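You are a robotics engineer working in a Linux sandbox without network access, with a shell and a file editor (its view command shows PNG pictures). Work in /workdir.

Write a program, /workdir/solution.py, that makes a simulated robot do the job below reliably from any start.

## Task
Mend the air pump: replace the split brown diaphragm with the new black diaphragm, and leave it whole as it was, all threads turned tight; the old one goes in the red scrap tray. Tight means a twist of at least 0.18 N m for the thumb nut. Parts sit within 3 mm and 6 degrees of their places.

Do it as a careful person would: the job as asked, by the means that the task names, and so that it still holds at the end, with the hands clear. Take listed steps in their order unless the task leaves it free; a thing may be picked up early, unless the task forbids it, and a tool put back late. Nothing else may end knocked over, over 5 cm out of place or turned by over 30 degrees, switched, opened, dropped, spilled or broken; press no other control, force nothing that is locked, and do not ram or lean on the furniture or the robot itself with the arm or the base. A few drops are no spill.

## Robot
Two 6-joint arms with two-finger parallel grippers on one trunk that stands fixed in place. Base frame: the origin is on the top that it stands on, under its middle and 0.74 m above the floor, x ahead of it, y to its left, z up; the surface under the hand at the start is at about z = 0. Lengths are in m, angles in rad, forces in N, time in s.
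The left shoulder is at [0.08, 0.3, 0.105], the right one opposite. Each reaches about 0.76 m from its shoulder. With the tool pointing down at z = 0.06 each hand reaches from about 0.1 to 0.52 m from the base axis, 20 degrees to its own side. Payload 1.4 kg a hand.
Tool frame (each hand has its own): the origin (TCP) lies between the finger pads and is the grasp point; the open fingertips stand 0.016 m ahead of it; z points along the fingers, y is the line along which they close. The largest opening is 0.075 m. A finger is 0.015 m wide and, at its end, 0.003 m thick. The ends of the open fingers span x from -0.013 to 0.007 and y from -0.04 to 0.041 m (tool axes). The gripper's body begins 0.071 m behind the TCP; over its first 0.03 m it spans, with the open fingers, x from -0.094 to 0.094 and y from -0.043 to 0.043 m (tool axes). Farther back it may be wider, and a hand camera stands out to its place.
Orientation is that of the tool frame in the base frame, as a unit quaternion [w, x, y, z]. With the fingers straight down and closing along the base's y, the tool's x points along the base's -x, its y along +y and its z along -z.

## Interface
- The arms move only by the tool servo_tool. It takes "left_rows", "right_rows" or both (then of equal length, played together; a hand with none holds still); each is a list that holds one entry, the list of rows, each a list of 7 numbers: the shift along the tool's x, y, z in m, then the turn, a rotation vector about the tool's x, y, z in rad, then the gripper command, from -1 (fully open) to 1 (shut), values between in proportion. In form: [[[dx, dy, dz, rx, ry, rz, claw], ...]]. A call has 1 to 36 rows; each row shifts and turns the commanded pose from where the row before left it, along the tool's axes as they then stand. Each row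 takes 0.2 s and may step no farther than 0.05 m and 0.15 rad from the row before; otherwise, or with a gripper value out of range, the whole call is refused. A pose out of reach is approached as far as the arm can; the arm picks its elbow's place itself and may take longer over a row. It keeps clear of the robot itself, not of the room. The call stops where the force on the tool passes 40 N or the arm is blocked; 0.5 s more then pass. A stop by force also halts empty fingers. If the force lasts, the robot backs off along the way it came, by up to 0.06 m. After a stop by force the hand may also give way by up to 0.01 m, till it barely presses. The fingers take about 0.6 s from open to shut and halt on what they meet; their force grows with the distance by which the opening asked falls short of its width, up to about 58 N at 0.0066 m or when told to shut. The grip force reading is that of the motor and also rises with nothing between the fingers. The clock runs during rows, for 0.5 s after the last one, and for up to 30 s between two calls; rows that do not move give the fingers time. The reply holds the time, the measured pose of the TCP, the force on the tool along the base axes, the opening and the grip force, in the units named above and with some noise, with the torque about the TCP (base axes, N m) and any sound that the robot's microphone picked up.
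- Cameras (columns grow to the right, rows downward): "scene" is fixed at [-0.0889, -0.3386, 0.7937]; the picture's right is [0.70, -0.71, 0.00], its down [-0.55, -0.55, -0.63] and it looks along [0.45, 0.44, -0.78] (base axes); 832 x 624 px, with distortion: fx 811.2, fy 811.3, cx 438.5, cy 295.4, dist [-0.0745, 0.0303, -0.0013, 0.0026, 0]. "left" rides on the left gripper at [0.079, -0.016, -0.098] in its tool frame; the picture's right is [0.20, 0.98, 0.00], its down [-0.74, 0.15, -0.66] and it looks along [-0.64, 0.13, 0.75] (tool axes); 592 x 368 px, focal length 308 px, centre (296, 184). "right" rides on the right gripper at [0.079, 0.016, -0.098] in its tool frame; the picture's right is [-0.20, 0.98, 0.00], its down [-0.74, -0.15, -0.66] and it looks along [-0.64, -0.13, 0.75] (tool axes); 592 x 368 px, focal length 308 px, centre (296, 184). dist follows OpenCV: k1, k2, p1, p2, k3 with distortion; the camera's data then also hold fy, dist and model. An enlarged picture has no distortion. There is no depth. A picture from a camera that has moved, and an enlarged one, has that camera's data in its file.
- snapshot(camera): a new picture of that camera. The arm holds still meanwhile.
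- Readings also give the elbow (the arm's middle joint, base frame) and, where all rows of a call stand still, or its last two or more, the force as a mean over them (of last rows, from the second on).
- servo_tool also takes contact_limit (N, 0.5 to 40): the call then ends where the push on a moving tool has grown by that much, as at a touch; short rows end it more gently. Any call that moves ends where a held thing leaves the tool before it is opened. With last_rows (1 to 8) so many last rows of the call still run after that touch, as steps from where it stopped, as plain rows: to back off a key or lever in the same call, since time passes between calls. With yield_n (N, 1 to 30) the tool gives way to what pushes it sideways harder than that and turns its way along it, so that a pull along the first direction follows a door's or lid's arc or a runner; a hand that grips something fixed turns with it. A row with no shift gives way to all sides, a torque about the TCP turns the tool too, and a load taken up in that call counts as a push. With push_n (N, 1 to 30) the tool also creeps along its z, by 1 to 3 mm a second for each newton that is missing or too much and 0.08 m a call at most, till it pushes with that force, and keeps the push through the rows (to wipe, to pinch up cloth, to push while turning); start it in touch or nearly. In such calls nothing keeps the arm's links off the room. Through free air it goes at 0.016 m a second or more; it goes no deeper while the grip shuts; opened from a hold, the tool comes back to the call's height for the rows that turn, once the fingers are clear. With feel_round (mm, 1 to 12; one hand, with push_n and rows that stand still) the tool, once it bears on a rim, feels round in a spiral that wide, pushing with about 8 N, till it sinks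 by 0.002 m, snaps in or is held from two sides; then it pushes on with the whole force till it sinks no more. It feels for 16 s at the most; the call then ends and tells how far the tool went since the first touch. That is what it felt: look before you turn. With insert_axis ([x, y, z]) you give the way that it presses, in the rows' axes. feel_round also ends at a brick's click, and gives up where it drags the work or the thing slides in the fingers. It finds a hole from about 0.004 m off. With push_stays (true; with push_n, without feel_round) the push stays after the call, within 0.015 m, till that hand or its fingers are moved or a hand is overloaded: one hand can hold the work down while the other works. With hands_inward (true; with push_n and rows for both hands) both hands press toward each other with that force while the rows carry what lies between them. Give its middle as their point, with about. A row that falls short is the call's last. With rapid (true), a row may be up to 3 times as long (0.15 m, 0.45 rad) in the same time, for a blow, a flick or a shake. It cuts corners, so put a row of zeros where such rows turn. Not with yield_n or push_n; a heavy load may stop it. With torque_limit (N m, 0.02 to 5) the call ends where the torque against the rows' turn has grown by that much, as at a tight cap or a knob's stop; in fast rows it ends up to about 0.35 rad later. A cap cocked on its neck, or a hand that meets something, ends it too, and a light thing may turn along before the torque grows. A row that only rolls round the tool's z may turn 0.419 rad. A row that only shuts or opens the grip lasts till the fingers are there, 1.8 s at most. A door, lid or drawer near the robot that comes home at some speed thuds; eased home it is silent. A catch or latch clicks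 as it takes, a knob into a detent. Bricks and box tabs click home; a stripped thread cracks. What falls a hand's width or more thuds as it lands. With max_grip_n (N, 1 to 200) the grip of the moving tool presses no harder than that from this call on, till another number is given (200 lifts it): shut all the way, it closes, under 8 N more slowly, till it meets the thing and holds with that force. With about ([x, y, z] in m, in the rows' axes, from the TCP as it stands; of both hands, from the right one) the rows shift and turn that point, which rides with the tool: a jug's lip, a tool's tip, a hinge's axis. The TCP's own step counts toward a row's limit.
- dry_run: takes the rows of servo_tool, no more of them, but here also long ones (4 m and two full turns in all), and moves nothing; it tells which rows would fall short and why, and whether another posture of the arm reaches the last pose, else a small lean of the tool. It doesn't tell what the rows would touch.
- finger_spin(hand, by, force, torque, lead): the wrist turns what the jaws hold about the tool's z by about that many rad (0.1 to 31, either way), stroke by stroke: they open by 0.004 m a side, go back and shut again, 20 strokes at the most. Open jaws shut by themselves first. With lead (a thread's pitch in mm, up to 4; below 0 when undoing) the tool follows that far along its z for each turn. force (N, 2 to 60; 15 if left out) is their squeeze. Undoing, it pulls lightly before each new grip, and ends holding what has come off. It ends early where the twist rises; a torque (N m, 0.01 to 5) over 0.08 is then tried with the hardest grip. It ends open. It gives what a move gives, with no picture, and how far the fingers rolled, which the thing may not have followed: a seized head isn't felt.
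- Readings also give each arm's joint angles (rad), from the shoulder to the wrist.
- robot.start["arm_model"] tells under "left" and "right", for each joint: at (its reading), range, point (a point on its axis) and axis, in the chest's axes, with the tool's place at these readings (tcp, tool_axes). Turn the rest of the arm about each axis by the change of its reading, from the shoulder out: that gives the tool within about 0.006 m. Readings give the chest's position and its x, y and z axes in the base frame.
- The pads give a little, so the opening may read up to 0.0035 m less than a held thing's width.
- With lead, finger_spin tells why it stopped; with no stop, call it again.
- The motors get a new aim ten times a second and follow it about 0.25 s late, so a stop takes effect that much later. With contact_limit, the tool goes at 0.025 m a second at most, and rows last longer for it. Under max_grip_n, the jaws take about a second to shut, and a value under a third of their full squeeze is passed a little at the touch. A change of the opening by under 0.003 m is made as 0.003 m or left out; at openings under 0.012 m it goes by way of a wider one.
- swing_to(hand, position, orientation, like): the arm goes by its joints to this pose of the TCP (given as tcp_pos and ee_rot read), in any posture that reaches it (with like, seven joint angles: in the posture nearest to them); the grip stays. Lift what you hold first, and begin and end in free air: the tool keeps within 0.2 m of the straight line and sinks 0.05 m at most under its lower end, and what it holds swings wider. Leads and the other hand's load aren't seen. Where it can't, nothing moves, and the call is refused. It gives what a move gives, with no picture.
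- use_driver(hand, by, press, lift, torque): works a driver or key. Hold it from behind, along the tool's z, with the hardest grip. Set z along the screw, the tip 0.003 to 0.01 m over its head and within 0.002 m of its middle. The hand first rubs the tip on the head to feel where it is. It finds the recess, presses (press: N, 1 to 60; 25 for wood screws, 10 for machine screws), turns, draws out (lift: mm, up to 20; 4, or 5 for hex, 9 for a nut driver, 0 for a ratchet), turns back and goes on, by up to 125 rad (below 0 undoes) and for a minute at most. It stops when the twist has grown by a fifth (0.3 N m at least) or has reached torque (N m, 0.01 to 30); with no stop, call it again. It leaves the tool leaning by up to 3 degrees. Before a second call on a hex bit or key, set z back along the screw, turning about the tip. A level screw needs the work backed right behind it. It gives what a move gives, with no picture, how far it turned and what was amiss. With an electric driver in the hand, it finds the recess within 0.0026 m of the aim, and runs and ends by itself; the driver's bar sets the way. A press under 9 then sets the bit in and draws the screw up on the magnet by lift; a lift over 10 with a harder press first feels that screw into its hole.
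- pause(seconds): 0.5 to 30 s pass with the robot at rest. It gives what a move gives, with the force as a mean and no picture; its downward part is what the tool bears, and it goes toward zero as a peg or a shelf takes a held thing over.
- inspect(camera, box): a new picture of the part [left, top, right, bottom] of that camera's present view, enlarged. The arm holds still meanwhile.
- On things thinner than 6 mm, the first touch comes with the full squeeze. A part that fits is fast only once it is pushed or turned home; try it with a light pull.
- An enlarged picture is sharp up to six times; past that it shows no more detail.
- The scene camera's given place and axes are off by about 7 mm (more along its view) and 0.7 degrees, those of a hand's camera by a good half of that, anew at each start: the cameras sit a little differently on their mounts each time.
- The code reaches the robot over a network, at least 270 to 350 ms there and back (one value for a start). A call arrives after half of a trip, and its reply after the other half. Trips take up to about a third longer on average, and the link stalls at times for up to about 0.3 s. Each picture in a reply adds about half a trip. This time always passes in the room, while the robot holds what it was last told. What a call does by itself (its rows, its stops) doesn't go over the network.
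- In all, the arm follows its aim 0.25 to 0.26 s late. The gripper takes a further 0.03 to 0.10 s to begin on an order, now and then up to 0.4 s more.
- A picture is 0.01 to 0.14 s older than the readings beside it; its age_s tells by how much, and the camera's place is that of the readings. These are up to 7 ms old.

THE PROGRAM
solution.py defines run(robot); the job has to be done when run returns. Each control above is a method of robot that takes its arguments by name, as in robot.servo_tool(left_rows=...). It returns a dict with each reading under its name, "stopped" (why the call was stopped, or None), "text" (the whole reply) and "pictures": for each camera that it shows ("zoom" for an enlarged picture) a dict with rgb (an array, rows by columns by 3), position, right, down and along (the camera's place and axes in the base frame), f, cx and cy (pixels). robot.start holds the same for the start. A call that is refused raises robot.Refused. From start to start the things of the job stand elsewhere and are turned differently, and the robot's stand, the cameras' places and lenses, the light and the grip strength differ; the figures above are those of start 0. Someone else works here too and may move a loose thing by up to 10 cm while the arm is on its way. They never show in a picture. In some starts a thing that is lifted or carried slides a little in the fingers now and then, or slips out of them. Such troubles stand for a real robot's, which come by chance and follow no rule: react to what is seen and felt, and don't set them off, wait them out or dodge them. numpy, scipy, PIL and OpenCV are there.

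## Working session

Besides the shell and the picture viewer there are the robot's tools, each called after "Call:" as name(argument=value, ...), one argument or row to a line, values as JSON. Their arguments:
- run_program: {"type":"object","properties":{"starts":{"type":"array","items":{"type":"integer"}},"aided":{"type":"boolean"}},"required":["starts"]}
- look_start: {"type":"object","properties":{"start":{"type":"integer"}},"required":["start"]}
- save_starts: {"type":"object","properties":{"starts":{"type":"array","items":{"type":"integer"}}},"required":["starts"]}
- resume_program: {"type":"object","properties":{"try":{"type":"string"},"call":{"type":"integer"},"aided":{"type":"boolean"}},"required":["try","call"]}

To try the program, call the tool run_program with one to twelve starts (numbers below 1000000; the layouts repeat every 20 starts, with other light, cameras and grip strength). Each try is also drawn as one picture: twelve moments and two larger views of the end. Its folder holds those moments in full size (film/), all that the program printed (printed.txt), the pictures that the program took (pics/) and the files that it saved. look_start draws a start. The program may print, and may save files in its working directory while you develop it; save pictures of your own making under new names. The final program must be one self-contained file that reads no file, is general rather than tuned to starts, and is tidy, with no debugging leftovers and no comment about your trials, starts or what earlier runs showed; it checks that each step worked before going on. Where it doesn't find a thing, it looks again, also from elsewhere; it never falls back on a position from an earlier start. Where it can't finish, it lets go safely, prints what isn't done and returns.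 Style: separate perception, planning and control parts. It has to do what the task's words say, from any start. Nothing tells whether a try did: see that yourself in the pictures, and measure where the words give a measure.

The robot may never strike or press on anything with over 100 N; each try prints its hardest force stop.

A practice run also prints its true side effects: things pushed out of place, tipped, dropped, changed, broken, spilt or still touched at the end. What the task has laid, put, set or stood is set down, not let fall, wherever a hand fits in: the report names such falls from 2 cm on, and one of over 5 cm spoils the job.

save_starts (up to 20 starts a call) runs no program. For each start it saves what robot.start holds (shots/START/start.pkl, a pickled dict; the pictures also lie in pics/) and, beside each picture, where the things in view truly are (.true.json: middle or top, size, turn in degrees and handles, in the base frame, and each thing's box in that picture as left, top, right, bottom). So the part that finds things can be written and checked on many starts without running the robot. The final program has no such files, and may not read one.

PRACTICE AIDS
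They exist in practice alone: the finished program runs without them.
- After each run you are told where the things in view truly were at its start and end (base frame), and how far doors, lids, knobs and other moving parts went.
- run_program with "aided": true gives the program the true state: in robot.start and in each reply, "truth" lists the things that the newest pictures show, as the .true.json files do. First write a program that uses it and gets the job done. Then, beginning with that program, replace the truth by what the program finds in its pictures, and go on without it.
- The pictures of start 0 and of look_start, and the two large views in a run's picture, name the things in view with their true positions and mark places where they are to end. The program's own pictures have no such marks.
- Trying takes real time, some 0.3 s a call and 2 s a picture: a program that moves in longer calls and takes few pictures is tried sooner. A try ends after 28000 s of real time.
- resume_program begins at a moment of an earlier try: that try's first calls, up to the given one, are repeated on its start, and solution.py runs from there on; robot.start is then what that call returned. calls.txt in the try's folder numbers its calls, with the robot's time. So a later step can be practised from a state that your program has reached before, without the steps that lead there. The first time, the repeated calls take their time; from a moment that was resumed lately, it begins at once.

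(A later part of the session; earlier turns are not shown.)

```bash
cd /workdir && wc -l src/* && cat src/60_job.py
```

```text
   122 src/00_head.py
   226 src/10_view.py
   167 src/20_shapes.py
    38 src/22_board.py
    43 src/25_fingers.py
   177 src/30_parts.py
   251 src/32_find.py
   145 src/40_kin.py
    98 src/42_clear.py
   207 src/45_plan.py
   112 src/47_two.py
   174 src/50_hand.py
   141 src/55_station.py
   238 src/57_skills.py
   330 src/60_job.py
  2469 total


# ======================================================================================
# Control: the job
# ======================================================================================

PITCH = 1 * MM
THREAD = 6 * MM  # how far a nut goes up before it is free
TIGHT = 0.18


@dataclass
class Step:
    """Something that is to be done, and the part that is handled in it."""
    name: str
    action: partial
    part: Part = None


class Job(Handling):

    def __init__(self, robot):
        super().__init__(robot)
        self.undone, self.tight, self.checked, self.troubled = {}, set(), False, False

    def steps(self):
        """What is left to do, in its order, as things now stand."""
        bench, steps = self.bench, []

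        def add(name, action, part):
            steps.append(Step(name.format(part.name), partial(action, part), part))

        for hand in sorted(self.hands, key=lambda hand: len(hand.mishaps)):
            if not hand.calibrated:
                steps.append(Step(f"find the board with the {hand.side} hand", partial(self.calibrate, hand)))
        steps += [Step(f"find the {part.name}", partial(self.find, part)) for part in bench.parts if part.lost]
        for part in bench.loose(bench.old, bench.pump, bench.tray, *(hand.load for hand in self.hands)):
            if not is_upright(part.pose) or part.astray and touches_something(bench, part):
                add("stand the {} in a free place", self.park, part)
        unfitted = list(dropwhile(is_seated, [bench.new, bench.lever, bench.cover]))
        for part in bench.nuts + unfitted[:0:-1] if unfitted else []:
            if part.sits is not None:
                add("take off the {}", self.take_off, part)
        if bench.old.sits is not None or bench.old.astray or self.holder(bench.old) or not lies_in_tray(bench, bench.old):
            add("put the {} in the scrap tray", self.scrap, bench.old)
        for part in unfitted:
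            add("fit the {}", self.fit_diaphragm if part is bench.new else self.put_back, part)
        for nut in bench.nuts:
            if unfitted or nut not in self.tight:
                add("screw on and tighten the {}", self.fit_nut, nut)
        return steps + [Step("check the work", partial(self.inspect))] * (not self.checked)

    def take_off(self, part):
        if part.kind is NUT:
            self.unscrew(part)
        elif part is self.bench.lever:
            self.look_inside()
        self.park(part)

    def strokes(self, nut, clockwise):
        """Stands the open fingers round the nut, ready for a stroke, over and over; yields the hand and its plan."""
        bench = self.bench
        plan = plan_strokes(self.hands, nut, bench, self.obstacles(nut), self.current)
        hand, start = plan.arm, plan.high if clockwise else plan.low
        self.use(hand)
        if norm(apply(hand.pose @ plan.grasp, ZERO) - bench.pose_of(nut)[:3, 3]) > 0.01:
            tools = [plan.tool(bench.pose_of(nut), heading) for heading in np.linspace(plan.low, plan.high, 9)]
            self.approach(hand, nut, min(tools, key=lambda tool: awkwardness(hand, tool, bench.board)))
        else:
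            hand.move(plan.tool(bench.pose_of(nut), np.clip(plan.heading(hand.pose), plan.low, plan.high)))
        while True:
            views = self.views(hand)
            hand.turn(bench.pose_of(nut)[:3, 3], start - plan.heading(hand.pose))
            hand.move(plan.tool(bench.pose_of(nut), start), 2 * MM)
            self.measure(views + self.views(hand), nut)
            tool = plan.tool(bench.pose_of(nut), start)
            if norm(difference(hand.pose, tool)[:3]) > 1.2 * MM:
                hand.move(tool, 1.5 * MM)
            yield hand, plan
            hand.open(nut.kind.width + PLAY)

    def unscrew(self, nut):
        stiff = nut not in self.undone
        self.tight.discard(nut)
        for hand, plan in islice(self.strokes(nut, clockwise=False), 45):
            pivot, span = self.bench.pose_of(nut)[:3, 3], plan.high - plan.low
            self.grip(hand, nut, 58 if stiff else nut.kind.grip)
            if stiff:
                self.twist(hand, pivot, np.arange(1, 6) * 8 * DEG)
                span -= 40 * DEG
            stiff = bool(hand.turn(pivot, span, PITCH * span / (2 * np.pi), torque_limit=0.2))
            self.undone[nut] = self.undone.get(nut, 0.0) + PITCH * span / (2 * np.pi) * (not stiff)
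            if self.undone[nut] > THREAD + 0.1 * MM and lift_of(nut) > THREAD - 2 * MM:
                if self.lift_nut(hand, nut):
                    return
        raise Trouble(f"the {nut.name} does not come off")

    def lift_nut(self, hand, nut):
        """Draws the nut off its stud, unless the pump comes up with it."""
        bench, start, sits = self.bench, hand.pose, nut.sits
        position = (bench.pump.pose @ nut.seat)[:3, 3] + UP * THREAD
        self.take(hand, nut, flat(*position, yaw_of(start) + np.pi))
        hand.move(raised(start, 9 * MM), step=3 * MM)
        view = self.check_hold(hand)[0]
        if pump_stays_down(view, bench, nut, 9 * MM):
            hand.move(raised(start, 0.018))
            return True
        hand.move(start, step=3 * MM)
        hand.load, nut.sits = None, sits
        return False

    def twist(self, hand, pivot, angles, enough=np.inf):
        """Turns the gripped nut slowly while pressing the pump down; returns the greatest twist felt twice running."""
        start, point, felt, last = hand.read, apply(inv(hand.pose), pivot), 0.0, 0.0
        hand.exert(-11 * UP, point, start)
        for angle in angles:
            hand.exert(-11 * UP, point, about(apply(start, point), UP * angle) @ start)
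            torque = -np.sign(angle) * hand.reading("wrist_torque")[2]
            felt, last = max(felt, min(torque, last)), torque
            if felt > enough:
                break
        hand.relax()
        return felt

    def look_inside(self):
        """With the cover off it shows which end of the pump is which."""
        bench = self.bench
        judge = Likeness(self.views_of(bench.pump), bench.pump, bench)
        sighting = best_of(Sighting(judge, bench.pump.pose @ flat(yaw=yaw)) for yaw in (0, np.pi))
        if sighting is None:
            raise Lost(bench.pump)
        bench.pump.place(sighting.pose)
        self.measure(judge.views, bench.lever)

    def fits_both(self, hold, pull):
        """Asks the robot whether the two arms get to these poses, one after the other, without meeting."""
        ways = []
        for hand, tool in ((hold.arm, hold.tool), (pull.arm, pull.pick.tool)):
            swing = hand.swing(hand.pose, raised(tool, 0.05))
            poses = [swing[int(k)] for k in np.linspace(0, len(swing) - 1, 9)[1:]] + between(swing[-1], tool, 0.02, 1)
            ways.append(hand.rows([hand.error.read(pose) for pose in poses], limits=(1, 3)))
        rows = {f"{hold.arm.side}_rows": [ways[0] + hold.arm.still(len(ways[1]))],
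                f"{pull.arm.side}_rows": [pull.arm.still(len(ways[0])) + ways[1]]}
        return "short" not in self.robot.dry_run(**rows)["text"]

    def hold_down(self, hold):
        hand, pump = hold.arm, self.bench.pump
        relation = inv(pump.pose) @ hold.tool
        hand.shut(10)
        self.travel(hand, raised(hold.tool, 0.05))
        for height in (0.018, 5 * MM):
            views = self.views(hand)
            if Likeness(views, pump)(pump.pose)[1].max() > 0.4:
                self.confirm(views, pump)
            hand.move(raised(pump.pose @ relation, height), 2 * MM)
        hand.look(self.bench.board)
        hand.move(raised(pump.pose @ relation, 3 * MM), 1.5 * MM)
        hand.sink(5 * MM, 2 * MM)
        hand.exert(-5 * UP, UP * FINGERTIP)

    def pull_off(self):
        """One hand holds the chassis down while the other pulls the diaphragm off its boss."""
        bench, old = self.bench, self.bench.old
        self.rest_both()
        for hand in self.hands:
            hand.open(old.kind.width + PLAY)
        hold, pull = next((pair for pair in islice(plan_pulls(self.hands, bench), 80) if self.fits_both(*pair)), (None, None))
        if hold is None:
            raise Trouble("the two hands find no room at the pump")
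        holder, puller = hold.arm, pull.arm
        spin, before = inv(bench.pose_of(old)) @ pull.pick.pose, bench.pump.pose
        self.hold_down(hold)
        self.current = puller
        self.approach(puller, old, bench.pump.pose @ inv(before) @ pull.pick.tool)
        self.grip(puller, old, 45)
        pose, start, held = bench.pose_of(old) @ spin, puller.read, holder.read
        puller.heard = holder.heard = ""
        for force in range(6, 27, 2):
            holder.exert(-np.clip(hold.press_for(force) + 5, 10, 28) * UP, UP * FINGERTIP, held)
            puller.exert(force * UP, UP * 10 * MM, start)
            rise, popped = puller.read[2, 3] - start[2, 3], "pop" in puller.heard + holder.heard
            if popped or rise > 8 * MM:
                break
        old.pose = puller.pose @ inv(puller.error.true(start)) @ pose
        if not (popped or rise > 8 * MM and pump_stays_down(puller.look(bench.board), bench, old, rise)):
            puller.exert(at=start)
            raise Trouble("the old diaphragm does not come off")
        self.take(puller, old, old.pose)
        puller.relax()
        holder.relax()
        puller.move(raised(puller.error.true(start), 0.045))
        self.rest(puller)
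        holder.move(raised(holder.pose, 0.03))
        self.rest(holder)
        holder.open(OPEN)

    def scrap(self, old):
        if old.sits is not None:
            self.pull_off()
        self.set_down(*self.fetch(old, tray_goal))

    def push_home(self, hand, part):
        """Presses on the diaphragm, ever harder, till it snaps on."""
        start, hand.heard = hand.read, ""
        point = apply(inv(hand.pose), part.pose[:3, 3])
        for force in range(8, 31, 3):
            hand.exert(-force * UP, point, start)
            if "snap" in hand.heard or start[2, 3] - hand.read[2, 3] > 7 * MM:
                break
        hand.relax()

    def fit_diaphragm(self, new):
        if new.sits is None:
            hand, reach, _ = self.fetch(new, seat_goal)
            self.engage(hand, new, reach)
        elif plan := self.plan(new, lambda hand, grasp: seat_goal(self.bench, new)):
            hand = self.seize(new, plan)
        else:
            raise Trouble("no hand gets at the new diaphragm")
        hand.shut(50)
        self.push_home(hand, new)
        self.let_go(hand, new)

    def put_back(self, part):
        hand, reach, _ = self.fetch(part, seat_goal)
        goal = self.engage(hand, part, reach)
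        hand.sink(part.pose[2, 3] - goal[2, 3] + 2 * MM, 2 * MM)
        self.let_go(hand, part)

    def start_nut(self, nut):
        hand, reach, _ = self.fetch(nut, seat_goal)
        self.engage(hand, nut, reach)
        hand.open(nut.kind.width + PLAY)
        nut.sits, nut.astray = raised(nut.seat, THREAD), False

    def fit_nut(self, nut):
        bench, idle, snug = self.bench, [], False
        if nut.sits is None:
            self.start_nut(nut)
        for hand, plan in islice(self.strokes(nut, clockwise=True), 45):
            pivot, span = bench.pose_of(nut)[:3, 3], plan.high - plan.low
            if snug and lift_of(nut) < 2.2 * MM:
                self.grip(hand, nut, 58)
                friction = np.median(idle) if idle else 0.06
                twist = self.twist(hand, pivot, -np.arange(2, 22) * 3 * DEG, friction + TIGHT + 0.1) - friction
                if twist > TIGHT + 0.04:
                    self.tight.add(nut)
                    hand.open(nut.kind.width + PLAY)
                    return hand.move(raised(hand.pose, 0.025))
                snug = twist > 0.08
            else:
                self.grip(hand, nut, nut.kind.grip)
                snug = bool(hand.turn(pivot, -span, -PITCH * span / (2 * np.pi), torque_limit=0.15))
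                if not snug and lift_of(nut) > 2.2 * MM:
                    idle.append(hand.reading("wrist_torque")[2])
        raise Trouble(f"the {nut.name} does not get tight")

    def inspect(self):
        """Looks once more at all that has been put in place; what is amiss comes back among the steps."""
        bench = self.bench
        for part in (*bench.nuts, bench.cover, bench.tray, bench.old):
            self.measure(self.views_of(part), part)
        self.tight, self.checked = set(filter(is_seated, bench.nuts)), True

    def make_safe(self):
        """After trouble: takes all force off the work, lets go of what cannot be carried and lifts the hands clear."""
        for hand in self.hands:
            hand.relax()
        for hand in sorted(self.hands, key=lambda hand: hand is not self.current):
            if hand.claw == 1 and not hand.load and hand.gap > 6 * MM:
                hand.open(hand.gap + PLAY)
            clear = lifted(hand, hand.body, hand.pose, CRUISE)
            if clear is not None and clear[2, 3] > hand.pose[2, 3] + 5 * MM:
                hand.send(hand.rows_along([between(hand.pose, clear, 0.01, 0.1)]))
        self.troubled = False

    def attempt(self, action):
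        """Whether an action has worked; what has gone wrong in it is noted."""
        try:
            if self.troubled:
                self.make_safe()
            action()
        except (Trouble, self.robot.Refused) as trouble:
            print(f"Trouble: {trouble}.")
            self.troubled, self.checked = True, False
            if self.current:
                self.current.mishaps.append(self.current.pose)
            if isinstance(trouble, Lost):
                self.forget(trouble.part)
                self.tight.discard(trouble.part)
        return not self.troubled

    def park_loads(self, kept=None):
        for hand in self.hands:
            if hand.load not in (None, kept):
                self.park(hand.load)

    def do(self, step):
        if step.part:
            self.park_loads(step.part)
        step.action()

    def work(self):
        """Takes the next step, over and over, till none is left or one has been tried too often."""
        tries = Counter()
        while (steps := self.steps()) and tries[steps[0].name] < 10:
            tries[steps[0].name] += 1
            self.attempt(partial(self.do, steps[0]))

    def lower_loads(self):
        """Sets down whatever is still held, right where the hand is."""
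        for hand in self.hands:
            if hand.load:
                down = between(hand.pose, raised(hand.pose, -apply(hand.pose, hand.body.points)[:, 2].min()), 4 * MM, 1)
                hand.send(hand.rows_along([down]), contact_limit=5)
                hand.open(OPEN)
                self.make_safe()

    def finish(self):
        """Leaves the hands empty and clear of the work."""
        for action in (self.park_loads, self.lower_loads, self.rest_both):
            any(self.attempt(action) for _ in range(3))


def run(robot):
    job = Job(robot)
    job.work()
    undone = [step.name for step in job.steps()]
    job.finish()
    print(f"Not done: {'; '.join(undone)}." if undone else "The pump is mended.")
```

```bash
cd /workdir && cat src/57_skills.py src/55_station.py
```

```text
# ======================================================================================
# Control: taking, setting down and fitting parts
# ======================================================================================

SLACK = 4 * MM  # how far above its place a part may be let go


class Handling(Station):

    def holder(self, part):
        return next((hand for hand in self.hands if hand.load is part), None)

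    def approach(self, hand, part, tool):
        """Brings the open fingers round a part, from above and by sight, to about this pose."""
        bench, gap = self.bench, min(part.kind.width + PLAY, OPEN)
        anchor = bench.pose_of(part)

        def aim():
            pose = bench.pose_of(part)
            if part.period:
                return pose @ inv(anchor) @ tool
            return flat(*(apply(pose, part.kind.pinch) - apply(anchor, part.kind.pinch))) @ tool

        if abs(hand.gap - gap) > 3 * MM:
            hand.open(gap)
        self.travel(hand, raised(tool, 0.05 if hand.room(raised(tool, 0.05)) > 0 else 0.03))
        for height, tolerance in ((0.022, 2 * MM), (0, 1.5 * MM)):
            self.measure(self.views(hand), part)
            hand.move(raised(aim(), height), tolerance)
        self.measure(self.views(hand), part)
        if norm(difference(hand.pose, aim())[:3]) > 1.5 * MM:
            hand.move(aim(), 1.5 * MM)

    def grip(self, hand, part, force):
        hand.shut(force)
        if not 0.3 * part.kind.width < hand.gap < part.kind.width + 4 * MM:
            raise Trouble(f"the fingers have not got hold of the {part.name}")

    def take(self, hand, part, pose):
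        """From now on the gripped part, which is at this pose, goes with the hand."""
        hand.load, hand.grasp = part, inv(hand.pose) @ pose
        hand.grasp[1, 3] -= apply(hand.grasp, part.kind.pinch)[1]
        hand.first_grasp = hand.grasp
        part.pose, part.sits = pose, None

    def check_hold(self, hand, points=None):
        """Sees how the load sits in the fingers, and returns the views."""
        part = hand.load
        own = apply(hand.pose @ hand.grasp, edge_points(part.shapes))
        views = self.views(hand, None if points is None else np.r_[own, points])
        tool = views[0].tool
        steady, slipped = (sight_held(views, part, tool, hand.first_grasp, hand.gap, slip) for slip in (False, True))
        if slipped.good and slipped.found > 1.25 * steady.found:
            hand.grasp = hand.first_grasp = inv(tool) @ slipped.pose @ hand.first_grasp
        elif steady.good:
            hand.grasp = inv(tool) @ steady.pose @ hand.first_grasp
        part.pose = tool @ hand.grasp
        return views

    def seize(self, part, plan):
        hand, bench = plan.arm, self.bench
        self.use(hand)
        spin = inv(bench.pose_of(part)) @ plan.pick.pose
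        self.approach(hand, part, plan.pick.tool)
        self.grip(hand, part, part.kind.grip)
        hand.look(bench.board)
        self.take(hand, part, bench.pose_of(part) @ spin)
        return hand

    def pick(self, part, plan):
        rise = 0.03 if part.sits is None else max(0.03, part.kind.rise)
        hand = self.seize(part, plan)
        hand.move(raised(hand.pose, rise), step=6 * MM)
        self.check_hold(hand)

    def peek(self, hand, tool, points):
        """Views of the points from beside a pose, if the load would hide them from there."""
        if in_sight(hand, hand.body, tool, points) > 0.25:
            return None
        self.travel(hand, beside(hand, hand.body, tool, points, self.obstacles()))
        return self.views(hand, points)

    def set_down(self, hand, reach, rise):
        """Lowers the load till it stands, lets go and sees where it has come to lie."""
        part, above = hand.load, raised(reach.tool, rise)
        patch = apply(reach.pose, part.kind.footprint + 0.012 * np.sign(part.kind.footprint))
        if views := self.peek(hand, above, patch):
            self.check_place(views, patch)
        self.travel(hand, above)
        self.check_place(self.check_hold(hand), patch)
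        tool = reach.pose @ inv(hand.grasp)
        if hand.room(tool) < -0.03 or headroom(hand.empty, raised(tool, SLACK), self.obstacles()) < -2 * MM:
            raise Trouble(f"the {part.name} has shifted in the fingers")
        hand.move(raised(tool, 6 * MM), 2 * MM)
        hand.sink(hand.pose[2, 3] - tool[2, 3] + 1.5 * MM)
        if 20 * DEG < tilt_of(reach.pose) < 70 * DEG:
            self.tip_upright(hand, reach.pose)
        hand.open(part.kind.width + PLAY)
        part.place(reach.pose)
        part.astray = False
        hand.move(raised(hand.pose, 0.03))
        if is_upright(reach.pose):
            self.confirm(self.views(hand), part)
        else:
            self.forget(part)
            self.find(part)

    def tip_upright(self, hand, pose):
        """Rolls a tilted part over the edge that it stands on, so that it swivels in a light grip."""
        part, start = hand.load, hand.pose
        points = apply(pose, edge_points(part.shapes, 1 * MM))
        edge, pinch = points[points[:, 2].argmin()], apply(pose, part.kind.pinch)
        turn = unit(np.cross(pose[:3, 2], UP)) * tilt_of(pose)
        shifts = [apply(about(edge, turn * share), pinch) - pinch - 3 * MM * UP for share in np.linspace(0, 0.9, 10)]
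        hand.shut(4)
        hand.send(hand.rows_along([[flat(*shift) @ start for shift in shifts]]))

    def check_place(self, views, patch):
        """Makes sure that the tray is under a part that goes into it, and that any other place is still bare."""
        if norm(patch.mean(0) - self.bench.tray.pose[:3, 3]) < 0.03:
            self.confirm(views, self.bench.tray)
        elif part := intruder(views[0], patch, self.bench):
            raise Lost(part, "has moved")

    def plan(self, part, goal_for, spares=()):
        """How to take a part to a goal: by its usual grasp, else by the first of the spare ones that serves."""
        obstacles = self.obstacles(part)
        plans = (plan_transfer(self.hands, part, pinch, goal_for, self.bench, obstacles, self.current)
                 for pinch in [part.kind.pinch] + [(x * MM, 0, z * MM) for x, z in spares])
        return next(filter(None, plans), None)

    def reach_for(self, hand, goal):
        best = partial(choose, hand, hand.load, hand.grasp, goal.options, goal.rise, self.bench.board, self.obstacles())
        return best() or best(SLACK)

    def park(self, part, shared=False):
        """Takes a part, if it is not yet held, and sets it down in a free place; a round one as upright as may be."""
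        goals = {hand: parking_goal(self.bench, part, self.hands if shared else [hand]) for hand in self.hands}

        def goal_for(hand, grasp):
            return goals[hand] if part.period else righting_goal(goals[hand], part, hand, grasp)

        if not self.holder(part):
            plan = self.plan(part, goal_for, part.kind.spares)
            if plan is None:
                raise Trouble(f"no hand can move the {part.name}")
            self.pick(part, plan)
        hand = self.holder(part)
        goal = goal_for(hand, hand.grasp)
        reach = self.reach_for(hand, goal)
        if reach is None:
            raise Trouble(f"the {hand.side} hand has no place for the {part.name}")
        self.set_down(hand, reach, goal.rise)

    def fetch(self, part, goal_of):
        """Gets a part into a hand that can take it to a goal, by way of the other hand if need be."""
        for _ in range(12):
            hand, goal = self.holder(part), goal_of(self.bench, part)
            if hand:
                if reach := self.reach_for(hand, goal):
                    return hand, reach, goal.rise
                self.park(part, shared=True)
            elif not is_upright(self.bench.pose_of(part)):
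                self.park(part)
            elif plan := self.plan(part, lambda hand, grasp: goal):
                self.pick(part, plan)
            else:
                self.park(part, shared=True)
        raise Trouble(f"no hand can bring the {part.name} to its place")

    def line_up(self, hand, part, reach):
        """Holds the load just over its pins, and measures both; returns its seat in the pump's frame."""
        bench = self.bench
        seat, aside = inv(bench.pump.pose) @ reach.pose, None
        if part is bench.cover:
            aside = self.peek(hand, raised(reach.tool, part.kind.rise), apply(bench.pump.pose, edge_points(BLOCK, 0.02)))
        if aside:
            self.confirm(aside, bench.pump)
        for height in np.unique([max(part.kind.rise, part.kind.entry + 0.02), part.kind.entry + 0.012])[::-1]:
            tool = raised(bench.pump.pose @ seat, height) @ inv(hand.grasp)
            if height > part.kind.entry + 0.015:
                self.travel(hand, tool if hand.room(tool) > 0 else raised(reach.tool, part.kind.rise), 2 * MM)
            else:
                hand.move(tool, 1.5 * MM, 6 * MM)
            pins = apply(bench.pump.pose @ seat, part.kind.footprint + UP * part.kind.entry)
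            views = self.check_hold(hand, pins)
            if not aside:
                self.confirm(views, bench.pump)
            if part.kind is NUT:
                part.seat = sight_stud(views, part, bench)
                seat[:2, 3] = part.seat[:2, 3]
        return seat

    def feel_height(self, hand, nut, goal):
        """Rests the nut on top of its stud, which tells what a picture cannot: how far it is from the camera."""
        aside = flat(*hand.pose[:2, 1] * 4.5 * MM) @ goal
        hand.move(raised(aside, nut.kind.entry + 5 * MM) @ inv(hand.grasp), 1.2 * MM)
        hand.sink((hand.pose @ hand.grasp)[2, 3] - goal[2, 3] - nut.kind.entry + 4 * MM, 1.5 * MM)
        view = self.check_hold(hand)[0]
        ray, error = nut.pose[:3, 3] - view.eye, goal[2, 3] + nut.kind.entry - nut.pose[2, 3]
        nut.pose = flat(*ray / ray[2] * error) @ nut.pose
        hand.grasp = hand.first_grasp = inv(view.tool) @ nut.pose

    def engage(self, hand, part, reach):
        """Sets the load on its pins, trying again beside the spot till it is seen to sink onto them."""
        seat, entry, pressed, touched = self.line_up(hand, part, reach), part.kind.entry, 0.0, False
        if part.kind is NUT:
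            self.feel_height(hand, part, self.bench.pump.pose @ seat)
            touched = True
        for _ in range(10):
            goal = self.bench.pump.pose @ seat
            off = difference(goal, part.pose)
            if off[2] < entry - 2 * MM and norm(off[:2]) < 2.5 * MM:
                return goal
            astray = norm(off[:2]) + abs(off[5]) * part.kind.footprint[:, 0].max() * 0.5 * bool(part.period)
            over = off[2] < entry + 5 * MM
            depth = entry - 4.5 * MM if over and (astray < 2 * MM or touched) else entry + 2.5 * MM
            top = max(entry + 5 * MM, off[2]) + pressed
            legs = [] if over and astray < 0.6 * MM and not touched else [[raised(goal, top) @ inv(hand.grasp)]]
            last = legs[0][0] if legs else hand.pose
            legs.append(between(last, raised(last, depth + pressed - (top if legs else off[2])), 1.2 * MM, 0.1))
            hand.send(hand.rows_along(legs))
            touched = depth < entry
            self.check_hold(hand) if touched and off[2] < entry + 1 * MM else hand.look(self.bench.board)
            pressed = max(0.0, part.pose[2, 3] - goal[2, 3] - depth) if touched else 0.0
        hand.move(raised(hand.pose, 0.015))
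        raise Trouble(f"the {part.name} does not go onto its pins")

    def let_go(self, hand, part):
        """Leaves the load on the pump."""
        hand.open(part.kind.width + PLAY)
        part.sits, part.astray = part.seat, False
        hand.move(raised(hand.pose, 0.03))
        self.measure(self.views(hand, apply(self.bench.pose_of(part), edge_points(part.shapes))), part)
        if not is_seated(part):
            raise Trouble(f"the {part.name} does not sit in its place")


# ======================================================================================
# Control: getting the hands about, and keeping track of the things
# ======================================================================================

class Station:
    """The two hands at the bench."""

    def __init__(self, robot):
        self.robot, self.bench, self.current, self.recent = robot, Bench(), None, []
        self.hands = left, right = Hand(robot, "left"), Hand(robot, "right")
        left.partner, right.partner = right, left

    def obstacles(self, *left_out):
        held = [hand.load for hand in self.hands if hand.load]
        return [] if self.bench.board is None else surroundings(self.bench, self.hands, *left_out, *held)

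    def travel(self, hand, goal, tolerance=8 * MM):
        obstacles = self.obstacles() + [Solid(placed(hand.partner.body.shapes, hand.partner.pose), 0.015)]
        hand.follow(route(hand, hand.body, hand.pose, goal, obstacles), tolerance)

    def rest(self, hand):
        pose = rest_pose(hand, self.bench.board)
        if norm(difference(hand.pose, pose)[:3]) > 0.04:
            self.travel(hand, pose, 0.02)

    def rest_both(self):
        for hand in sorted(self.hands, key=lambda hand: hand is not self.current):
            self.rest(hand)

    def use(self, hand):
        """Gives a hand the bench to itself."""
        self.rest(hand.partner)
        self.current = hand

    def nearest_hand(self, point):
        return min(self.hands, key=lambda hand: norm(hand.base - point) - 0.1 * (hand is self.current) + 0.3 * bool(hand.load))

    def calibrate(self, hand):
        """Learns how the hand's camera sits and where the board lies before it."""
        bench = self.bench
        self.use(hand)
        for tool in survey_poses(hand):
            self.travel(hand, tool, 0.02)
            if not hand.mounted and not hand.measure_mount():
                continue
            view = hand.picture()
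            expected, board = view.tool, find_board(view)
            if board is not None:
                if bench.board is None:
                    off = difference(view.tool, expected)
                    bench.board = flat(*off[:2]) @ about(view.tool[:3, 3], UP * off[5] / 2) @ board
                view.pose = bench.board @ inv(board) @ view.pose
                hand.learn(view)
                hand.grey, hand.calibrated = view.balance(bench.board, hand.grey), True
                return self.recent.append(view)
        raise Trouble(f"the {hand.side} hand's camera does not make out the board")

    def views(self, hand, points=None):
        """A picture, and a close-up of the points if there are any."""
        view = hand.look(self.bench.board)
        return [view] if points is None else [view, hand.close_up(view, points)]

    def hover(self, point, back=0.03):
        """Takes a hand to one vantage on a point after the other, and yields it there."""
        hand = self.nearest_hand(point)
        self.use(hand)
        for tool in vantages(hand, point, self.bench.board, self.obstacles(), back):
            self.travel(hand, tool)
            yield hand

    def lookouts(self, part):
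        """Views from ever more places, beginning where a part was last seen."""
        near = (self.current.pose if part.pose is None else part.pose)[:3, 3] * [1, 1, 0]
        spots = [apply(self.bench.board, [x, y, 0]) for x in (-0.27, -0.09, 0.09, 0.27) for y in (-0.16, 0.04)]
        for spot in [near] * (part.pose is not None) + sorted(spots, key=lambda spot: norm(spot - near)):
            for hand in self.hover(spot):
                self.recent += self.views(hand)
                yield self.recent[-1]

    def examine(self, part, point):
        """Looks at a point from two sides, and places the part if it shows there."""
        bench, close_ups = self.bench, []
        ring = point + Cylinder.spokes(HEADINGS[::3]) * (np.abs(part.kind.footprint).max() + 0.025)
        for hand in self.hover(point, 0.03 if part.period else 0.08):
            view, close_up = self.views(hand, ring)
            self.recent.append(view)
            close_ups.append(close_up)
        sighting = close_ups and (search(close_ups, part, bench) or search(close_ups[::-1], part, bench))
        if sighting:
            part.place(sighting.pose)
            if part.seat is not None and not bench.pump.lost and is_on_pins(part, inv(bench.pump.pose) @ part.pose):
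                part.sits, part.astray = inv(bench.pump.pose) @ part.pose, False

    def find(self, part):
        """Follows up whatever looks like a lost part; the poorer leads wait till the whole bench has been seen."""
        lookouts, pending, tried, seen = self.lookouts(part), [], [], 0
        while part.lost:
            pending += [lead for view in self.recent[seen:] for lead in leads(view, part, self.bench)]
            pending = [(score, point) for score, point in pending if all(norm(point - other) > 0.03 for other in tried)]
            seen, (score, point) = len(self.recent), max(pending, key=lambda lead: lead[0], default=(0, None))
            if score > 0.5 and len(tried) < 10 or next(lookouts, None) is None:
                if point is None or len(tried) > 16:
                    raise Trouble(f"the {part.name} cannot be found")
                tried.append(point)
                self.examine(part, point)

    def forget(self, part):
        """Gives up what is known of a part's place, and the pictures from before."""
        for hand in self.hands:
            if hand.load is part:
                hand.load = None
        part.pose, part.sits, part.lost, self.recent = self.bench.pose_of(part), None, True, []
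        part.astray = part.seat is not None

    def confirm(self, views, part):
        """Measures a loose part, or the pump, which should be where it was last seen."""
        sighting = sight_again(views, part, self.bench)
        if sighting is None:
            raise Lost(part)
        if norm(sighting.pose[:3, 3] - part.pose[:3, 3]) > 0.012:
            raise Lost(part, "has moved")
        part.place(sighting.pose)

    def measure(self, views, part):
        """Measures a part where it lies, or where it sits on the pump."""
        bench = self.bench
        if part.sits is None:
            return self.confirm(views, part)
        self.confirm(views, bench.pump)
        sighting = sight_seated(views, part, bench)
        if sighting is None:
            raise Lost(part)
        part.sits = inv(bench.pump.pose) @ sighting.pose

    def views_of(self, part):
        """Takes a hand over a part, and returns what it sees there."""
        for hand in self.hover(self.bench.pose_of(part)[:3, 3]):
            return self.views(hand)
        raise Trouble(f"the {part.name} is out of the hands' sight")
```

```bash
cd /workdir && cat src/45_plan.py src/42_clear.py src/50_hand.py
```

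```text
# ======================================================================================
# Planning: where the hands look from, take the parts and put them
# ======================================================================================

PLAY = 16 * MM  # how much wider than a part the fingers open
HEADINGS = np.arange(24) * 15 * DEG
STANDS = (0, 0), (0.06, 0), (0.13, 0), (0, 0.1), (0, -0.1), (0.06, 0.15), (0.06, -0.15)
SIGHT = np.dstack([*np.mgrid[-0.8:0.8:7j, -0.55:0.25:5j], np.ones((7, 5))]).reshape(-1, 3)


def rest_pose(arm, board):
    """Drawn in, and swung outward as long as that keeps the hand near the board."""
    poses = [flat(*arm.base, azimuth * DEG * np.sign(arm.base[1])) @ pointing_down([0.22, 0, 0.175], 0, 22 * DEG)
             for azimuth in (45, 30, 15, 0)]
    return next((pose for pose in poses if board is not None and abs((inv(board) @ pose)[0, 3]) < 0.52), poses[-1])


def survey_poses(arm):
    """Poses from which the hand's camera looks over the top before the robot, to one side and the other."""
    return [flat(*arm.base, -azimuth * DEG * np.sign(arm.base[1])) @ pointing_down([0.25, 0, 0.13], 0)
            for azimuth in (30, 0, 55, 15, 75)]


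def outlook(arm, tool, board):
    """The share of the hand's picture that the board fills."""
    camera = inv(board) @ tool @ arm.mount
    rays = SIGHT @ camera[:3, :3].T
    ground = camera[:3, 3] + rays * camera[2, 3] / np.maximum(-rays[:, 2:], 1e-3)
    return (np.abs(ground[:, :2]) < BOARD_HALF).all(1).mean()


def awkwardness(arm, tool, board):
    """Grows as the hand leans, as it sees less of the grid, and near poses at which things have gone wrong."""
    mishaps = sum(np.exp(-np.sum((difference(tool, pose) / np.repeat([0.1, 0.6], 3)) ** 2)) for pose in arm.mishaps)
    return np.arccos(np.clip(-tool[2, 2], -1, 1)) / (20 * DEG) + 3 * max(0, 0.7 - outlook(arm, tool, board)) + mishaps


def in_sight(arm, body, tool, points):
    """The share of the points that the hand's camera has well within its picture, past the fingers and their load."""
    eye = arm.mount[:3, 3]
    rays = apply(inv(tool), points) - eye
    x, y, z = (rays @ arm.mount[:3, :3]).T
    return ((np.abs(x) < 0.85 * z) & (np.abs(y) < 0.55 * z) & (hits(eye, rays, body.shapes[1:]) > 1)).mean()


def beside(arm, body, tool, points, obstacles):
    """The pose near this one from which the hand's camera sees most of the points."""
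    tools = [lifted(arm, body, tool @ flat(x, y), CRUISE) for x in (-0.05, 0, 0.05, 0.1) for y in (-0.12, -0.085, 0.085, 0.12)]
    tools = [pose for pose in tools if pose is not None and headroom(body, pose, obstacles) > 5 * MM]
    return max(tools, default=tool,
               key=lambda pose: in_sight(arm, body, pose, points) - 2 * norm(difference(pose, tool)[:3]))


def vantages(arm, point, board, obstacles, back):
    """The best pose from which the hand's camera sees a point, and the best one that looks from another side."""
    body, options, patch = gripper(arm.side, 75), [], point + Cylinder.spokes(HEADINGS[::6]) * 0.02
    for heading, (farther, aside) in product(HEADINGS, STANDS):
        tool = pointing_down(point - rot(UP * heading) @ [back + farther, aside, 0], heading)
        tool = lifted(arm, body, tool, CRUISE + 0.01) if 0.13 < norm((tool[:3, 3] - arm.base)[:2]) < 0.6 else None
        if tool is not None and in_sight(arm, body, tool, patch) == 1:
            options.append((awkwardness(arm, tool, board) + 12 * np.hypot(farther, aside), tool))
    tools, sides = [], []
    for _, tool in sorted(options, key=lambda option: option[0]):
        side = unit(((tool @ arm.mount)[:3, 3] - point)[:2])
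        if len(tools) < 2 and all(side @ other < 0.5 for other in sides) and headroom(body, tool, obstacles) > 10 * MM:
            tools, sides = tools + [tool], sides + [side]
    return tools


def grasp_of(pinch, lean, heading=0.0):
    """A part's pose in the frame of a tool that pinches it at a point without the fingertips passing its underside."""
    beyond = 7 * MM
    if abs(lean) < 60 * DEG:
        beyond = min(beyond, (pinch[2] - 2 * MM - 4 * MM * abs(np.sin(lean))) / np.cos(lean))
    return inv(pointing_down(pinch, heading, lean) @ flat(z=beyond - FINGERTIP))


def is_upright(pose):
    return tilt_of(pose) < 10 * DEG


def grasps_of(part, pose, pinch):
    if not is_upright(pose) and not part.period:
        leans = tilt_of(pose) + np.array([-42, -35, -27, -18, -8, 0, 12, 25, 35, 38, 41]) * DEG
        return [grasp_of(pinch, sign * lean) for sign in (1, -1) for lean in leans]
    return [grasp_of(pinch, lean * DEG, heading) for lean in (0, 6, -6, 12, -12, 19, -19, 27, -27)
            for heading in ((0, np.pi) if part.period else (0,))]


def spins(part, pose):
    """The poses that are as good as this one; a tilted round part is taken with the fingers closing level."""
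    if part.period:
        return [pose]
    level = np.arctan2(pose[2, 1], pose[2, 0])
    return [pose @ flat(yaw=yaw) for yaw in (HEADINGS if is_upright(pose) else (level, level + np.pi))]


@dataclass
class Reach:
    """A hand's pose at a part's pose."""
    cost: float
    pose: np.ndarray
    tool: np.ndarray


def choose(arm, part, grasp, options, rise, board, obstacles, slack=0.0):
    """The best of the part's poses, given with costs, that the hand can come down to with this grasp.

    The hand may be stopped as much as `slack` above it.
    """
    body, best = gripper(arm.side, int(min(part.kind.width + PLAY, OPEN) / MM)), None
    reaches = [Reach(cost, pose, pose @ inv(grasp)) for cost, pose in options]
    reaches = [reach for reach in reaches if reach.tool[2, 2] < -0.7 and norm(reach.tool[:3, 3] - arm.base) < 0.62]
    for reach in reaches:
        reach.cost += awkwardness(arm, reach.tool, board)
    for reach in sorted(reaches, key=lambda reach: reach.cost):
        if best and reach.cost > best.cost:
            break
        room = arm.room(raised(reach.tool, rise))
        room = min(room, arm.room(reach.tool)) if room > 0 else room
        reach.cost += 8 * max(0, 0.15 - room)
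        if room > 0 and (not best or reach.cost < best.cost):
            if all(headroom(body, raised(reach.tool, dz), obstacles) > 0 for dz in (slack, rise / 2, rise)):
                best = reach
    return best


class Goal:
    """The poses, with costs, that a part is to be brought to, and how far above them it comes straight down."""

    def __init__(self, options, rise=0.025):
        self.options, self.rise = options, rise


def seat_goal(bench, part):
    return Goal([(0, pose) for pose in spins(part, bench.pump.pose @ part.seat)], part.kind.rise)


def tray_goal(bench, part):
    spots = [(norm(xy) / 20, bench.tray.pose @ flat(*np.array(xy) * MM, 7 * MM)) for xy in product((-12, 0, 12), repeat=2)]
    return Goal([(cost, pose) for cost, spot in spots for pose in spins(part, spot)], 0.03)


def parking_cost(bench, part, pose, things):
    """How badly a place suits a part that is to wait there; infinite if it is off the board or close to something."""
    footprint = apply(pose, part.kind.footprint)
    gap = things.query(footprint[:, :2])[0].min()
    rim = (BOARD_HALF - np.abs(apply(inv(bench.board), footprint)[:, :2])).min()
    if gap < 0.02 or rim < 0.005:
        return np.inf
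    apart = norm(pose[:2, 3] - bench.pump.pose[:2, 3])
    return 60 * max(0, 0.05 - gap) + 30 * max(0, 0.03 - rim) + 15 * max(0, 0.15 - apart) + apart


def parking_goal(bench, part, users):
    """Free places on the board that these arms reach well; the strip that both reach is left for handing over."""
    things, options = cKDTree(edge_points(bench.others(part))[:, :2]), []
    spots = apply(bench.board, [(x, y, BOARD_TOP) for x in np.linspace(-0.27, 0.27, 19) for y in np.linspace(-0.11, 0.11, 9)])
    for spot in spots[bench.levels(spots, part) < BOARD_TOP + 1 * MM]:
        spans = [norm(spot - arm.base) for arm in users]
        if max(spans) < 0.52 and min(spans) > 0.16:
            extra = 12 * max(0, max(spans) - 0.3) + 8 * max(0, 0.14 - abs(spot[1]))
            poses = [flat(*spot, yaw) for yaw in HEADINGS[::2] + yaw_of(bench.board)]
            costs = [parking_cost(bench, part, pose, things) for pose in (poses[:6] if part.period else poses[:1])]
            options += [(costs[k % len(costs)] + extra, pose) for k, pose in enumerate(poses)]
    return Goal(sorted((option for option in options if option[0] < np.inf), key=lambda option: option[0])[:240])


def righting_goal(parking, part, arm, grasp):
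    """Parking places, with a tilted part turned as far upright as the hand can lean.

    A part that may fall back is best left where the hand can lean the other way to take it again.
    """
    lean, options = np.arctan2(grasp[2, 0], -grasp[2, 2]), []
    other_way = grasp_of(part.kind.pinch, -np.sign(lean) * 40 * DEG)
    for tilt in np.unique(np.maximum(abs(lean) - np.array([40, 34, 26, 14, 0]) * DEG, 0)):
        lying = part.resting(np.sign(lean) * tilt)
        for cost, pose in parking.options[:96]:
            again = tilt < 30 * DEG or arm.room(raised(pose @ inv(other_way), 0.03)) > 0
            options.append((cost + tilt / (6 * DEG) + 3 * (not again), pose @ lying))
    return Goal(options)


@dataclass
class Transfer:
    cost: float
    arm: Arm
    grasp: np.ndarray
    pick: Reach


def plan_transfer(arms, part, pinch, goal_for, bench, obstacles, current):
    """The hand and the grasp that serve best for taking a part and bringing it to its goal, if any do."""
    pose, best = bench.pose_of(part), None
    rise = 0.03 if part.sits is None else max(0.03, part.kind.rise)
    picks = [(arm, grasp, choose(arm, part, grasp, [(0.4 * (arm is not current), spun) for spun in spins(part, pose)],
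                                 rise, bench.board, obstacles)) for arm in arms for grasp in grasps_of(part, pose, pinch)]
    for arm, grasp, pick in sorted((entry for entry in picks if entry[2]), key=lambda entry: entry[2].cost):
        if best and pick.cost > best.cost:
            break
        goal = goal_for(arm, grasp)
        place = choose(arm, part, grasp, goal.options, goal.rise, bench.board, obstacles)
        if place and (not best or pick.cost + place.cost < best.cost):
            best = Transfer(pick.cost + place.cost, arm, grasp, pick)
    return best


# ======================================================================================
# Planning: keeping clear
# ======================================================================================

AMPLE = 0.03
CRUISE = 0.095


class Hull(Wire):
    """The solid between two rectangles (x0, x1, y0, y1, z), in millimetres."""

    def __init__(self, *rectangles):
        near, far = (np.array([(x0, y0, z), (x1, y0, z), (x1, y1, z), (x0, y1, z)]) * MM
                     for x0, x1, y0, y1, z in rectangles)
        super().__init__([*zip(near, far), *zip(near, np.roll(near, 1, 0)), *zip(far, np.roll(far, 1, 0))])
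        planes = np.unique(ConvexHull(np.r_[near, far]).equations.round(9), axis=0)
        self.normals, self.offsets = planes[:, :3], -planes[:, 3]


class Solid:
    """Convex shapes with points on their edges."""

    def __init__(self, shapes, step=6 * MM):
        self.shapes = [shape for shape in shapes if shape.normals is not None]
        self.points = edge_points(self.shapes, step)
        self.low, self.high = self.points.min(0) - AMPLE, self.points.max(0) + AMPLE

    def distances(self, points):
        near, result = ((points > self.low) & (points < self.high)).all(1), np.full(len(points), np.inf)
        if near.any():
            result[near] = np.min([(points[near] @ shape.normals.T - shape.offsets).max(1) for shape in self.shapes], 0)
        return result


@cache
def gripper(side, gap_mm):
    """The hand's shapes, of which the first is its camera."""
    half, camera = gap_mm / 2, -16 if side == "left" else 16
    shapes = [Box((8, camera - 15, -118), (96, camera + 15, -84))]
    for sign in (-1, 1):
        tip, knee, root = ((back, front, sign * half, sign * (half + thickness), z) for back, front, thickness, z in
                           ((-4.5, 5.5, 3, 16), (-29, 6, 7.5, -12), (-88, 7, 26, -71)))
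        shapes += [Hull(tip, knee), Hull(knee, root)]
    width = max(43, half + 26)
    return Solid(shapes + [Box((-94, -width, -101), (8, width, -71)), Box((-82, -38, -215), (-6, 38, -101))])


def headroom(body, tool, obstacles):
    """The room round a hand's body, beyond a margin that grows away from the fingertips."""
    def margins(points):
        return 0.05 * norm(points - UP * FINGERTIP, axis=1)

    points, margin = apply(tool, body.points), margins(body.points)
    room = min(AMPLE, (points[:, 2] - margin).min())
    for obstacle in obstacles:
        if (obstacle.low < points.max(0)).all() and (obstacle.high > points.min(0)).all():
            theirs = apply(inv(tool), obstacle.points)
            room = min(room, (obstacle.distances(points) - margin).min(), (body.distances(theirs) - margins(theirs)).min())
    return room


def surroundings(bench, arms, *left_out):
    """The board, the leaflet that leans back behind it, the robot's feet and the things on the board."""
    leaflet = Hull((-300, 300, 160, 400, 0), (-300, 300, 350, 400, 265))
    feet = [placed([Box((-42, -110, 0), (42, 110, 50)), Cylinder(0, 59, 0, 170)], flat(*arm.base)) for arm in arms]
    return ([Solid(placed([shape], bench.board), 0.1) for shape in (*BOARD, leaflet)]
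            + [Solid(shapes, 0.02) for shapes in feet + [[Cylinder(0, 62, 0, 150)]]]
            + [Solid(shapes) for shapes in bench.things(*left_out)])


def lifted(arm, body, tool, height):
    """The pose raised till the body is above a height, off the arm's foot, and leaned outward as far as that needs."""
    radial, axis = rot(UP * arm.azimuth(tool[:3, 3])).T[:2] * [[1], [-1]]
    tool = flat(*radial * max(0, 0.22 - radial @ (apply(tool, WRIST) - arm.base))) @ tool
    for lean in np.arange(0, 60, 3) * DEG:
        pose = nudged(tool, np.r_[ZERO, axis * lean])
        pose = raised(pose, max(0, height - apply(pose, body.points)[:, 2].min()))
        if arm.room(pose) > 0:
            return pose
    return None


def route(arm, body, start, goal, obstacles):
    """The legs of a clear way, each a list of poses: straight on if it is short, else up, across and down."""
    tight = min(5 * MM, headroom(body, start, obstacles), headroom(body, goal, obstacles)) - 2 * MM
    twist, direct = difference(start, goal), between(start, goal, 0.015, 0.1)
    if norm(twist[:3]) < 0.07 and norm(twist[3:]) < 0.6:
        if all(headroom(body, pose, obstacles) > tight and arm.room(pose) > -0.04 for pose in direct):
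            return [direct]
    for height in CRUISE + np.arange(5) * 0.02:
        a, b = (lifted(arm, body, pose, height) for pose in (start, goal))
        if a is not None and b is not None:
            legs = between(start, a, 0.02, 0.12), arm.swing(a, b), between(b, goal, 0.02, 0.12)
            if all(headroom(body, pose, obstacles) > tight for leg in legs for pose in leg):
                return legs
    raise Trouble(f"there is no clear way for the {arm.side} hand")


# ======================================================================================
# Control: one hand
# ======================================================================================

class Hand(Arm):
    """Moves one hand by true poses, and looks with its camera."""

    def __init__(self, robot, side):
        super().__init__(side, robot.start)
        self.robot, self.reply = robot, robot.start
        self.claw, self.aim, self.heard = -1.0, None, ""
        self.given_mount, self.looks = inv(self.read) @ View(robot.start["pictures"][side]).given, 1
        self.mount, self.mounted, self.calibrated, self.grey = self.given_mount, False, False, np.float32([4.9, 0, 0])
        self.load, self.grasp, self.first_grasp, self.partner = None, None, None, None

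    def reading(self, name):
        return np.array(self.reply[f"{self.side}_{name}"])

    @property
    def read(self):
        w, x, y, z = self.reading("ee_rot")
        return frame(Rotation.from_quat([x, y, z, w]).as_matrix(), self.reading("tcp_pos"))

    @property
    def pose(self):
        return self.error.true(self.read)

    @property
    def gap(self):
        return float(self.reading("finger_gap"))

    @property
    def empty(self):
        return gripper(self.side, int(self.gap / MM))

    @property
    def body(self):
        return Solid(self.empty.shapes + placed(self.load.shapes, self.grasp)) if self.load else self.empty

    def mask(self, view, margin):
        """The pixels of this hand's view that the two grippers cover."""
        return finger_mask(view, self.gap, margin) | view.mask(clouds(placed(self.partner.empty.shapes, self.partner.pose)))

    def picture(self):
        """A picture that is posed by the arm's model."""
        view = View(self.robot.snapshot(camera=self.side)["pictures"][self.side])
        self.looks += 1
        scatter = difference(self.given_mount, inv(self.read) @ view.given)
        self.given_mount = nudged(self.given_mount, np.clip(scatter, -0.002, 0.002) / min(self.looks, 20))
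        read = view.given @ inv(self.given_mount)
        view.pose, view.mount, view.gap = self.error.true(read) @ self.mount, self.mount, self.gap
        view.doubt = carried(self.error.doubt(read) + np.diag([1.5 * MM] * 3 + [0.008] * 3) ** 2, view.eye - view.tool[:3, 3])
        view.covered = self.mask(view, 3)
        return view

    def learn(self, view):
        self.error.learn(view.given @ inv(self.given_mount), view.tool, carried(view.doubt, view.tool[:3, 3] - view.eye))
        self.base = self.error.base()

    def measure_mount(self):
        """Finds how the camera truly sits from pictures of the fingers; returns whether they showed well enough."""
        views = []
        for gap in (20 * MM, 45 * MM, OPEN):
            self.open(gap)
            views.append(self.picture())
        mount, support = fit_mount(views, self.given_mount)
        self.mounted = support > 0.4
        self.mount = mount if self.mounted else self.mount
        return self.mounted

    def look(self, board):
        """A picture whose pose is taken from the grid where that shows; the arm's model learns from it."""
        view = self.picture()
        if register(view, board) and self.aim is None:
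            self.learn(view)
        self.grey = view.balance(board, self.grey)
        if self.load:
            self.load.pose = view.tool @ self.grasp
        return view

    def close_up(self, view, points):
        """An enlarged picture of what lies round these points, posed like the view just taken."""
        uv = view.project(points)
        half = np.clip(0.65 * (np.ptp(uv, axis=0) / view.size).max(), 0.12, 0.5) * view.size
        middle = np.clip((uv.min(0) + uv.max(0)) / 2, half, view.size - half)
        box = [int(value) for value in np.r_[middle - half, middle + half]]
        zoom = View(self.robot.inspect(camera=self.side, box=box)["pictures"]["zoom"])
        zoom.pose, zoom.grey = view.pose @ inv(view.given) @ zoom.given, view.grey
        zoom.mount = inv(view.tool) @ zoom.pose
        zoom.covered = self.mask(zoom, int(2 * zoom.f / view.f))
        return zoom

    def rows(self, reads, start=None, limits=(0.045, 0.14)):
        """Rows through poses as they read."""
        rows, here = [], self.read if start is None else start
        for read in reads:
            for pose in between(here, read, *limits):
                step = inv(here) @ pose
                rows.append([float(value) for value in (*step[:3, 3], *rotvec(step[:3, :3]), self.claw)])
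                here = pose
        return rows

    def rows_along(self, legs, start=None):
        """Rows through legs of true poses, with a halt between the legs."""
        here, rows = self.read if start is None else start, []
        for leg in legs:
            reads = [self.error.read(pose) for pose in leg]
            rows += self.still(bool(rows)) + self.rows(reads, here)
            here = reads[-1]
        return rows

    def still(self, count=1):
        return [[0.0] * 6 + [float(self.claw)]] * count

    def send(self, rows, **options):
        """Plays rows; returns why they were stopped, if they were."""
        for first in range(0, len(rows), 36):
            self.reply = self.robot.servo_tool(**{f"{self.side}_rows": [rows[first:first + 36]]}, **options)
            self.heard += " ".join(line for line in self.reply["text"].splitlines() if "heard" in line)
            if self.load and (self.gap < 6 * MM or "left the tool" in (self.reply["stopped"] or "")):
                raise Lost(self.load, f"has slipped out of the {self.side} hand")
            if self.reply["stopped"]:
                return self.reply["stopped"]
        return None

    def follow(self, legs, tolerance=5 * MM):
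        """Goes along legs of poses, corrects what is left beyond the tolerance and makes sure of being there."""
        target = legs[-1][-1]
        for _ in range(4):
            stopped = self.send(self.rows_along(legs))
            off = difference(self.pose, target)
            left = max(norm(off[:3]), 0.05 * norm(off[3:]))
            if stopped or left > 0.025:
                self.mishaps.append(target)
                raise Trouble(f"the {self.side} hand was held up ({stopped or 'it fell short'})")
            if left < tolerance:
                return
            legs = [between(self.pose, target, 0.01, 0.1)]
        if left > tolerance + 3 * MM:
            raise Trouble(f"the {self.side} hand does not get to its place")

    def move(self, target, tolerance=5 * MM, step=0.012):
        self.follow([between(self.pose, target, step, 0.1)], tolerance)

    def sink(self, depth, step=4 * MM):
        """Goes straight down, whether or not something stops the hand on the way."""
        self.send(self.rows_along([between(self.pose, raised(self.pose, -depth), step, 0.1)]))

    def turn(self, pivot, angle, rise=0.0, **options):
        """Turns about the vertical through a point in one quick stroke; returns why that was stopped, if it was."""
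        start, shares = self.pose, np.linspace(0, 1, int(abs(angle) / (17 * DEG)) + 2)[1:]
        reads = [self.error.read(raised(about(pivot, UP * angle * share) @ start, rise * share)) for share in shares]
        return self.send(self.rows(reads, limits=(0.1, 0.4)), rapid=True, **options)

    def exert(self, force=ZERO, point=ZERO, at=None):
        """Loads the joints so that the tool, held where it is or at a read pose, exerts this force at a point."""
        aim = self.kinematics.loaded(self.read if at is None else at, force, point)
        start, self.aim = self.read if self.aim is None else self.aim, aim
        return self.send(self.rows([aim], start, (8 * MM, 0.05)) + self.still(2))

    def relax(self):
        if self.aim is not None:
            self.exert()
            self.aim = None

    def open(self, gap):
        self.claw, self.load = 1 - 2 * min(gap, OPEN) / OPEN, None
        self.send(self.still())

    def shut(self, force):
        self.claw = 1.0
        self.send(self.still(), max_grip_n=force)
```

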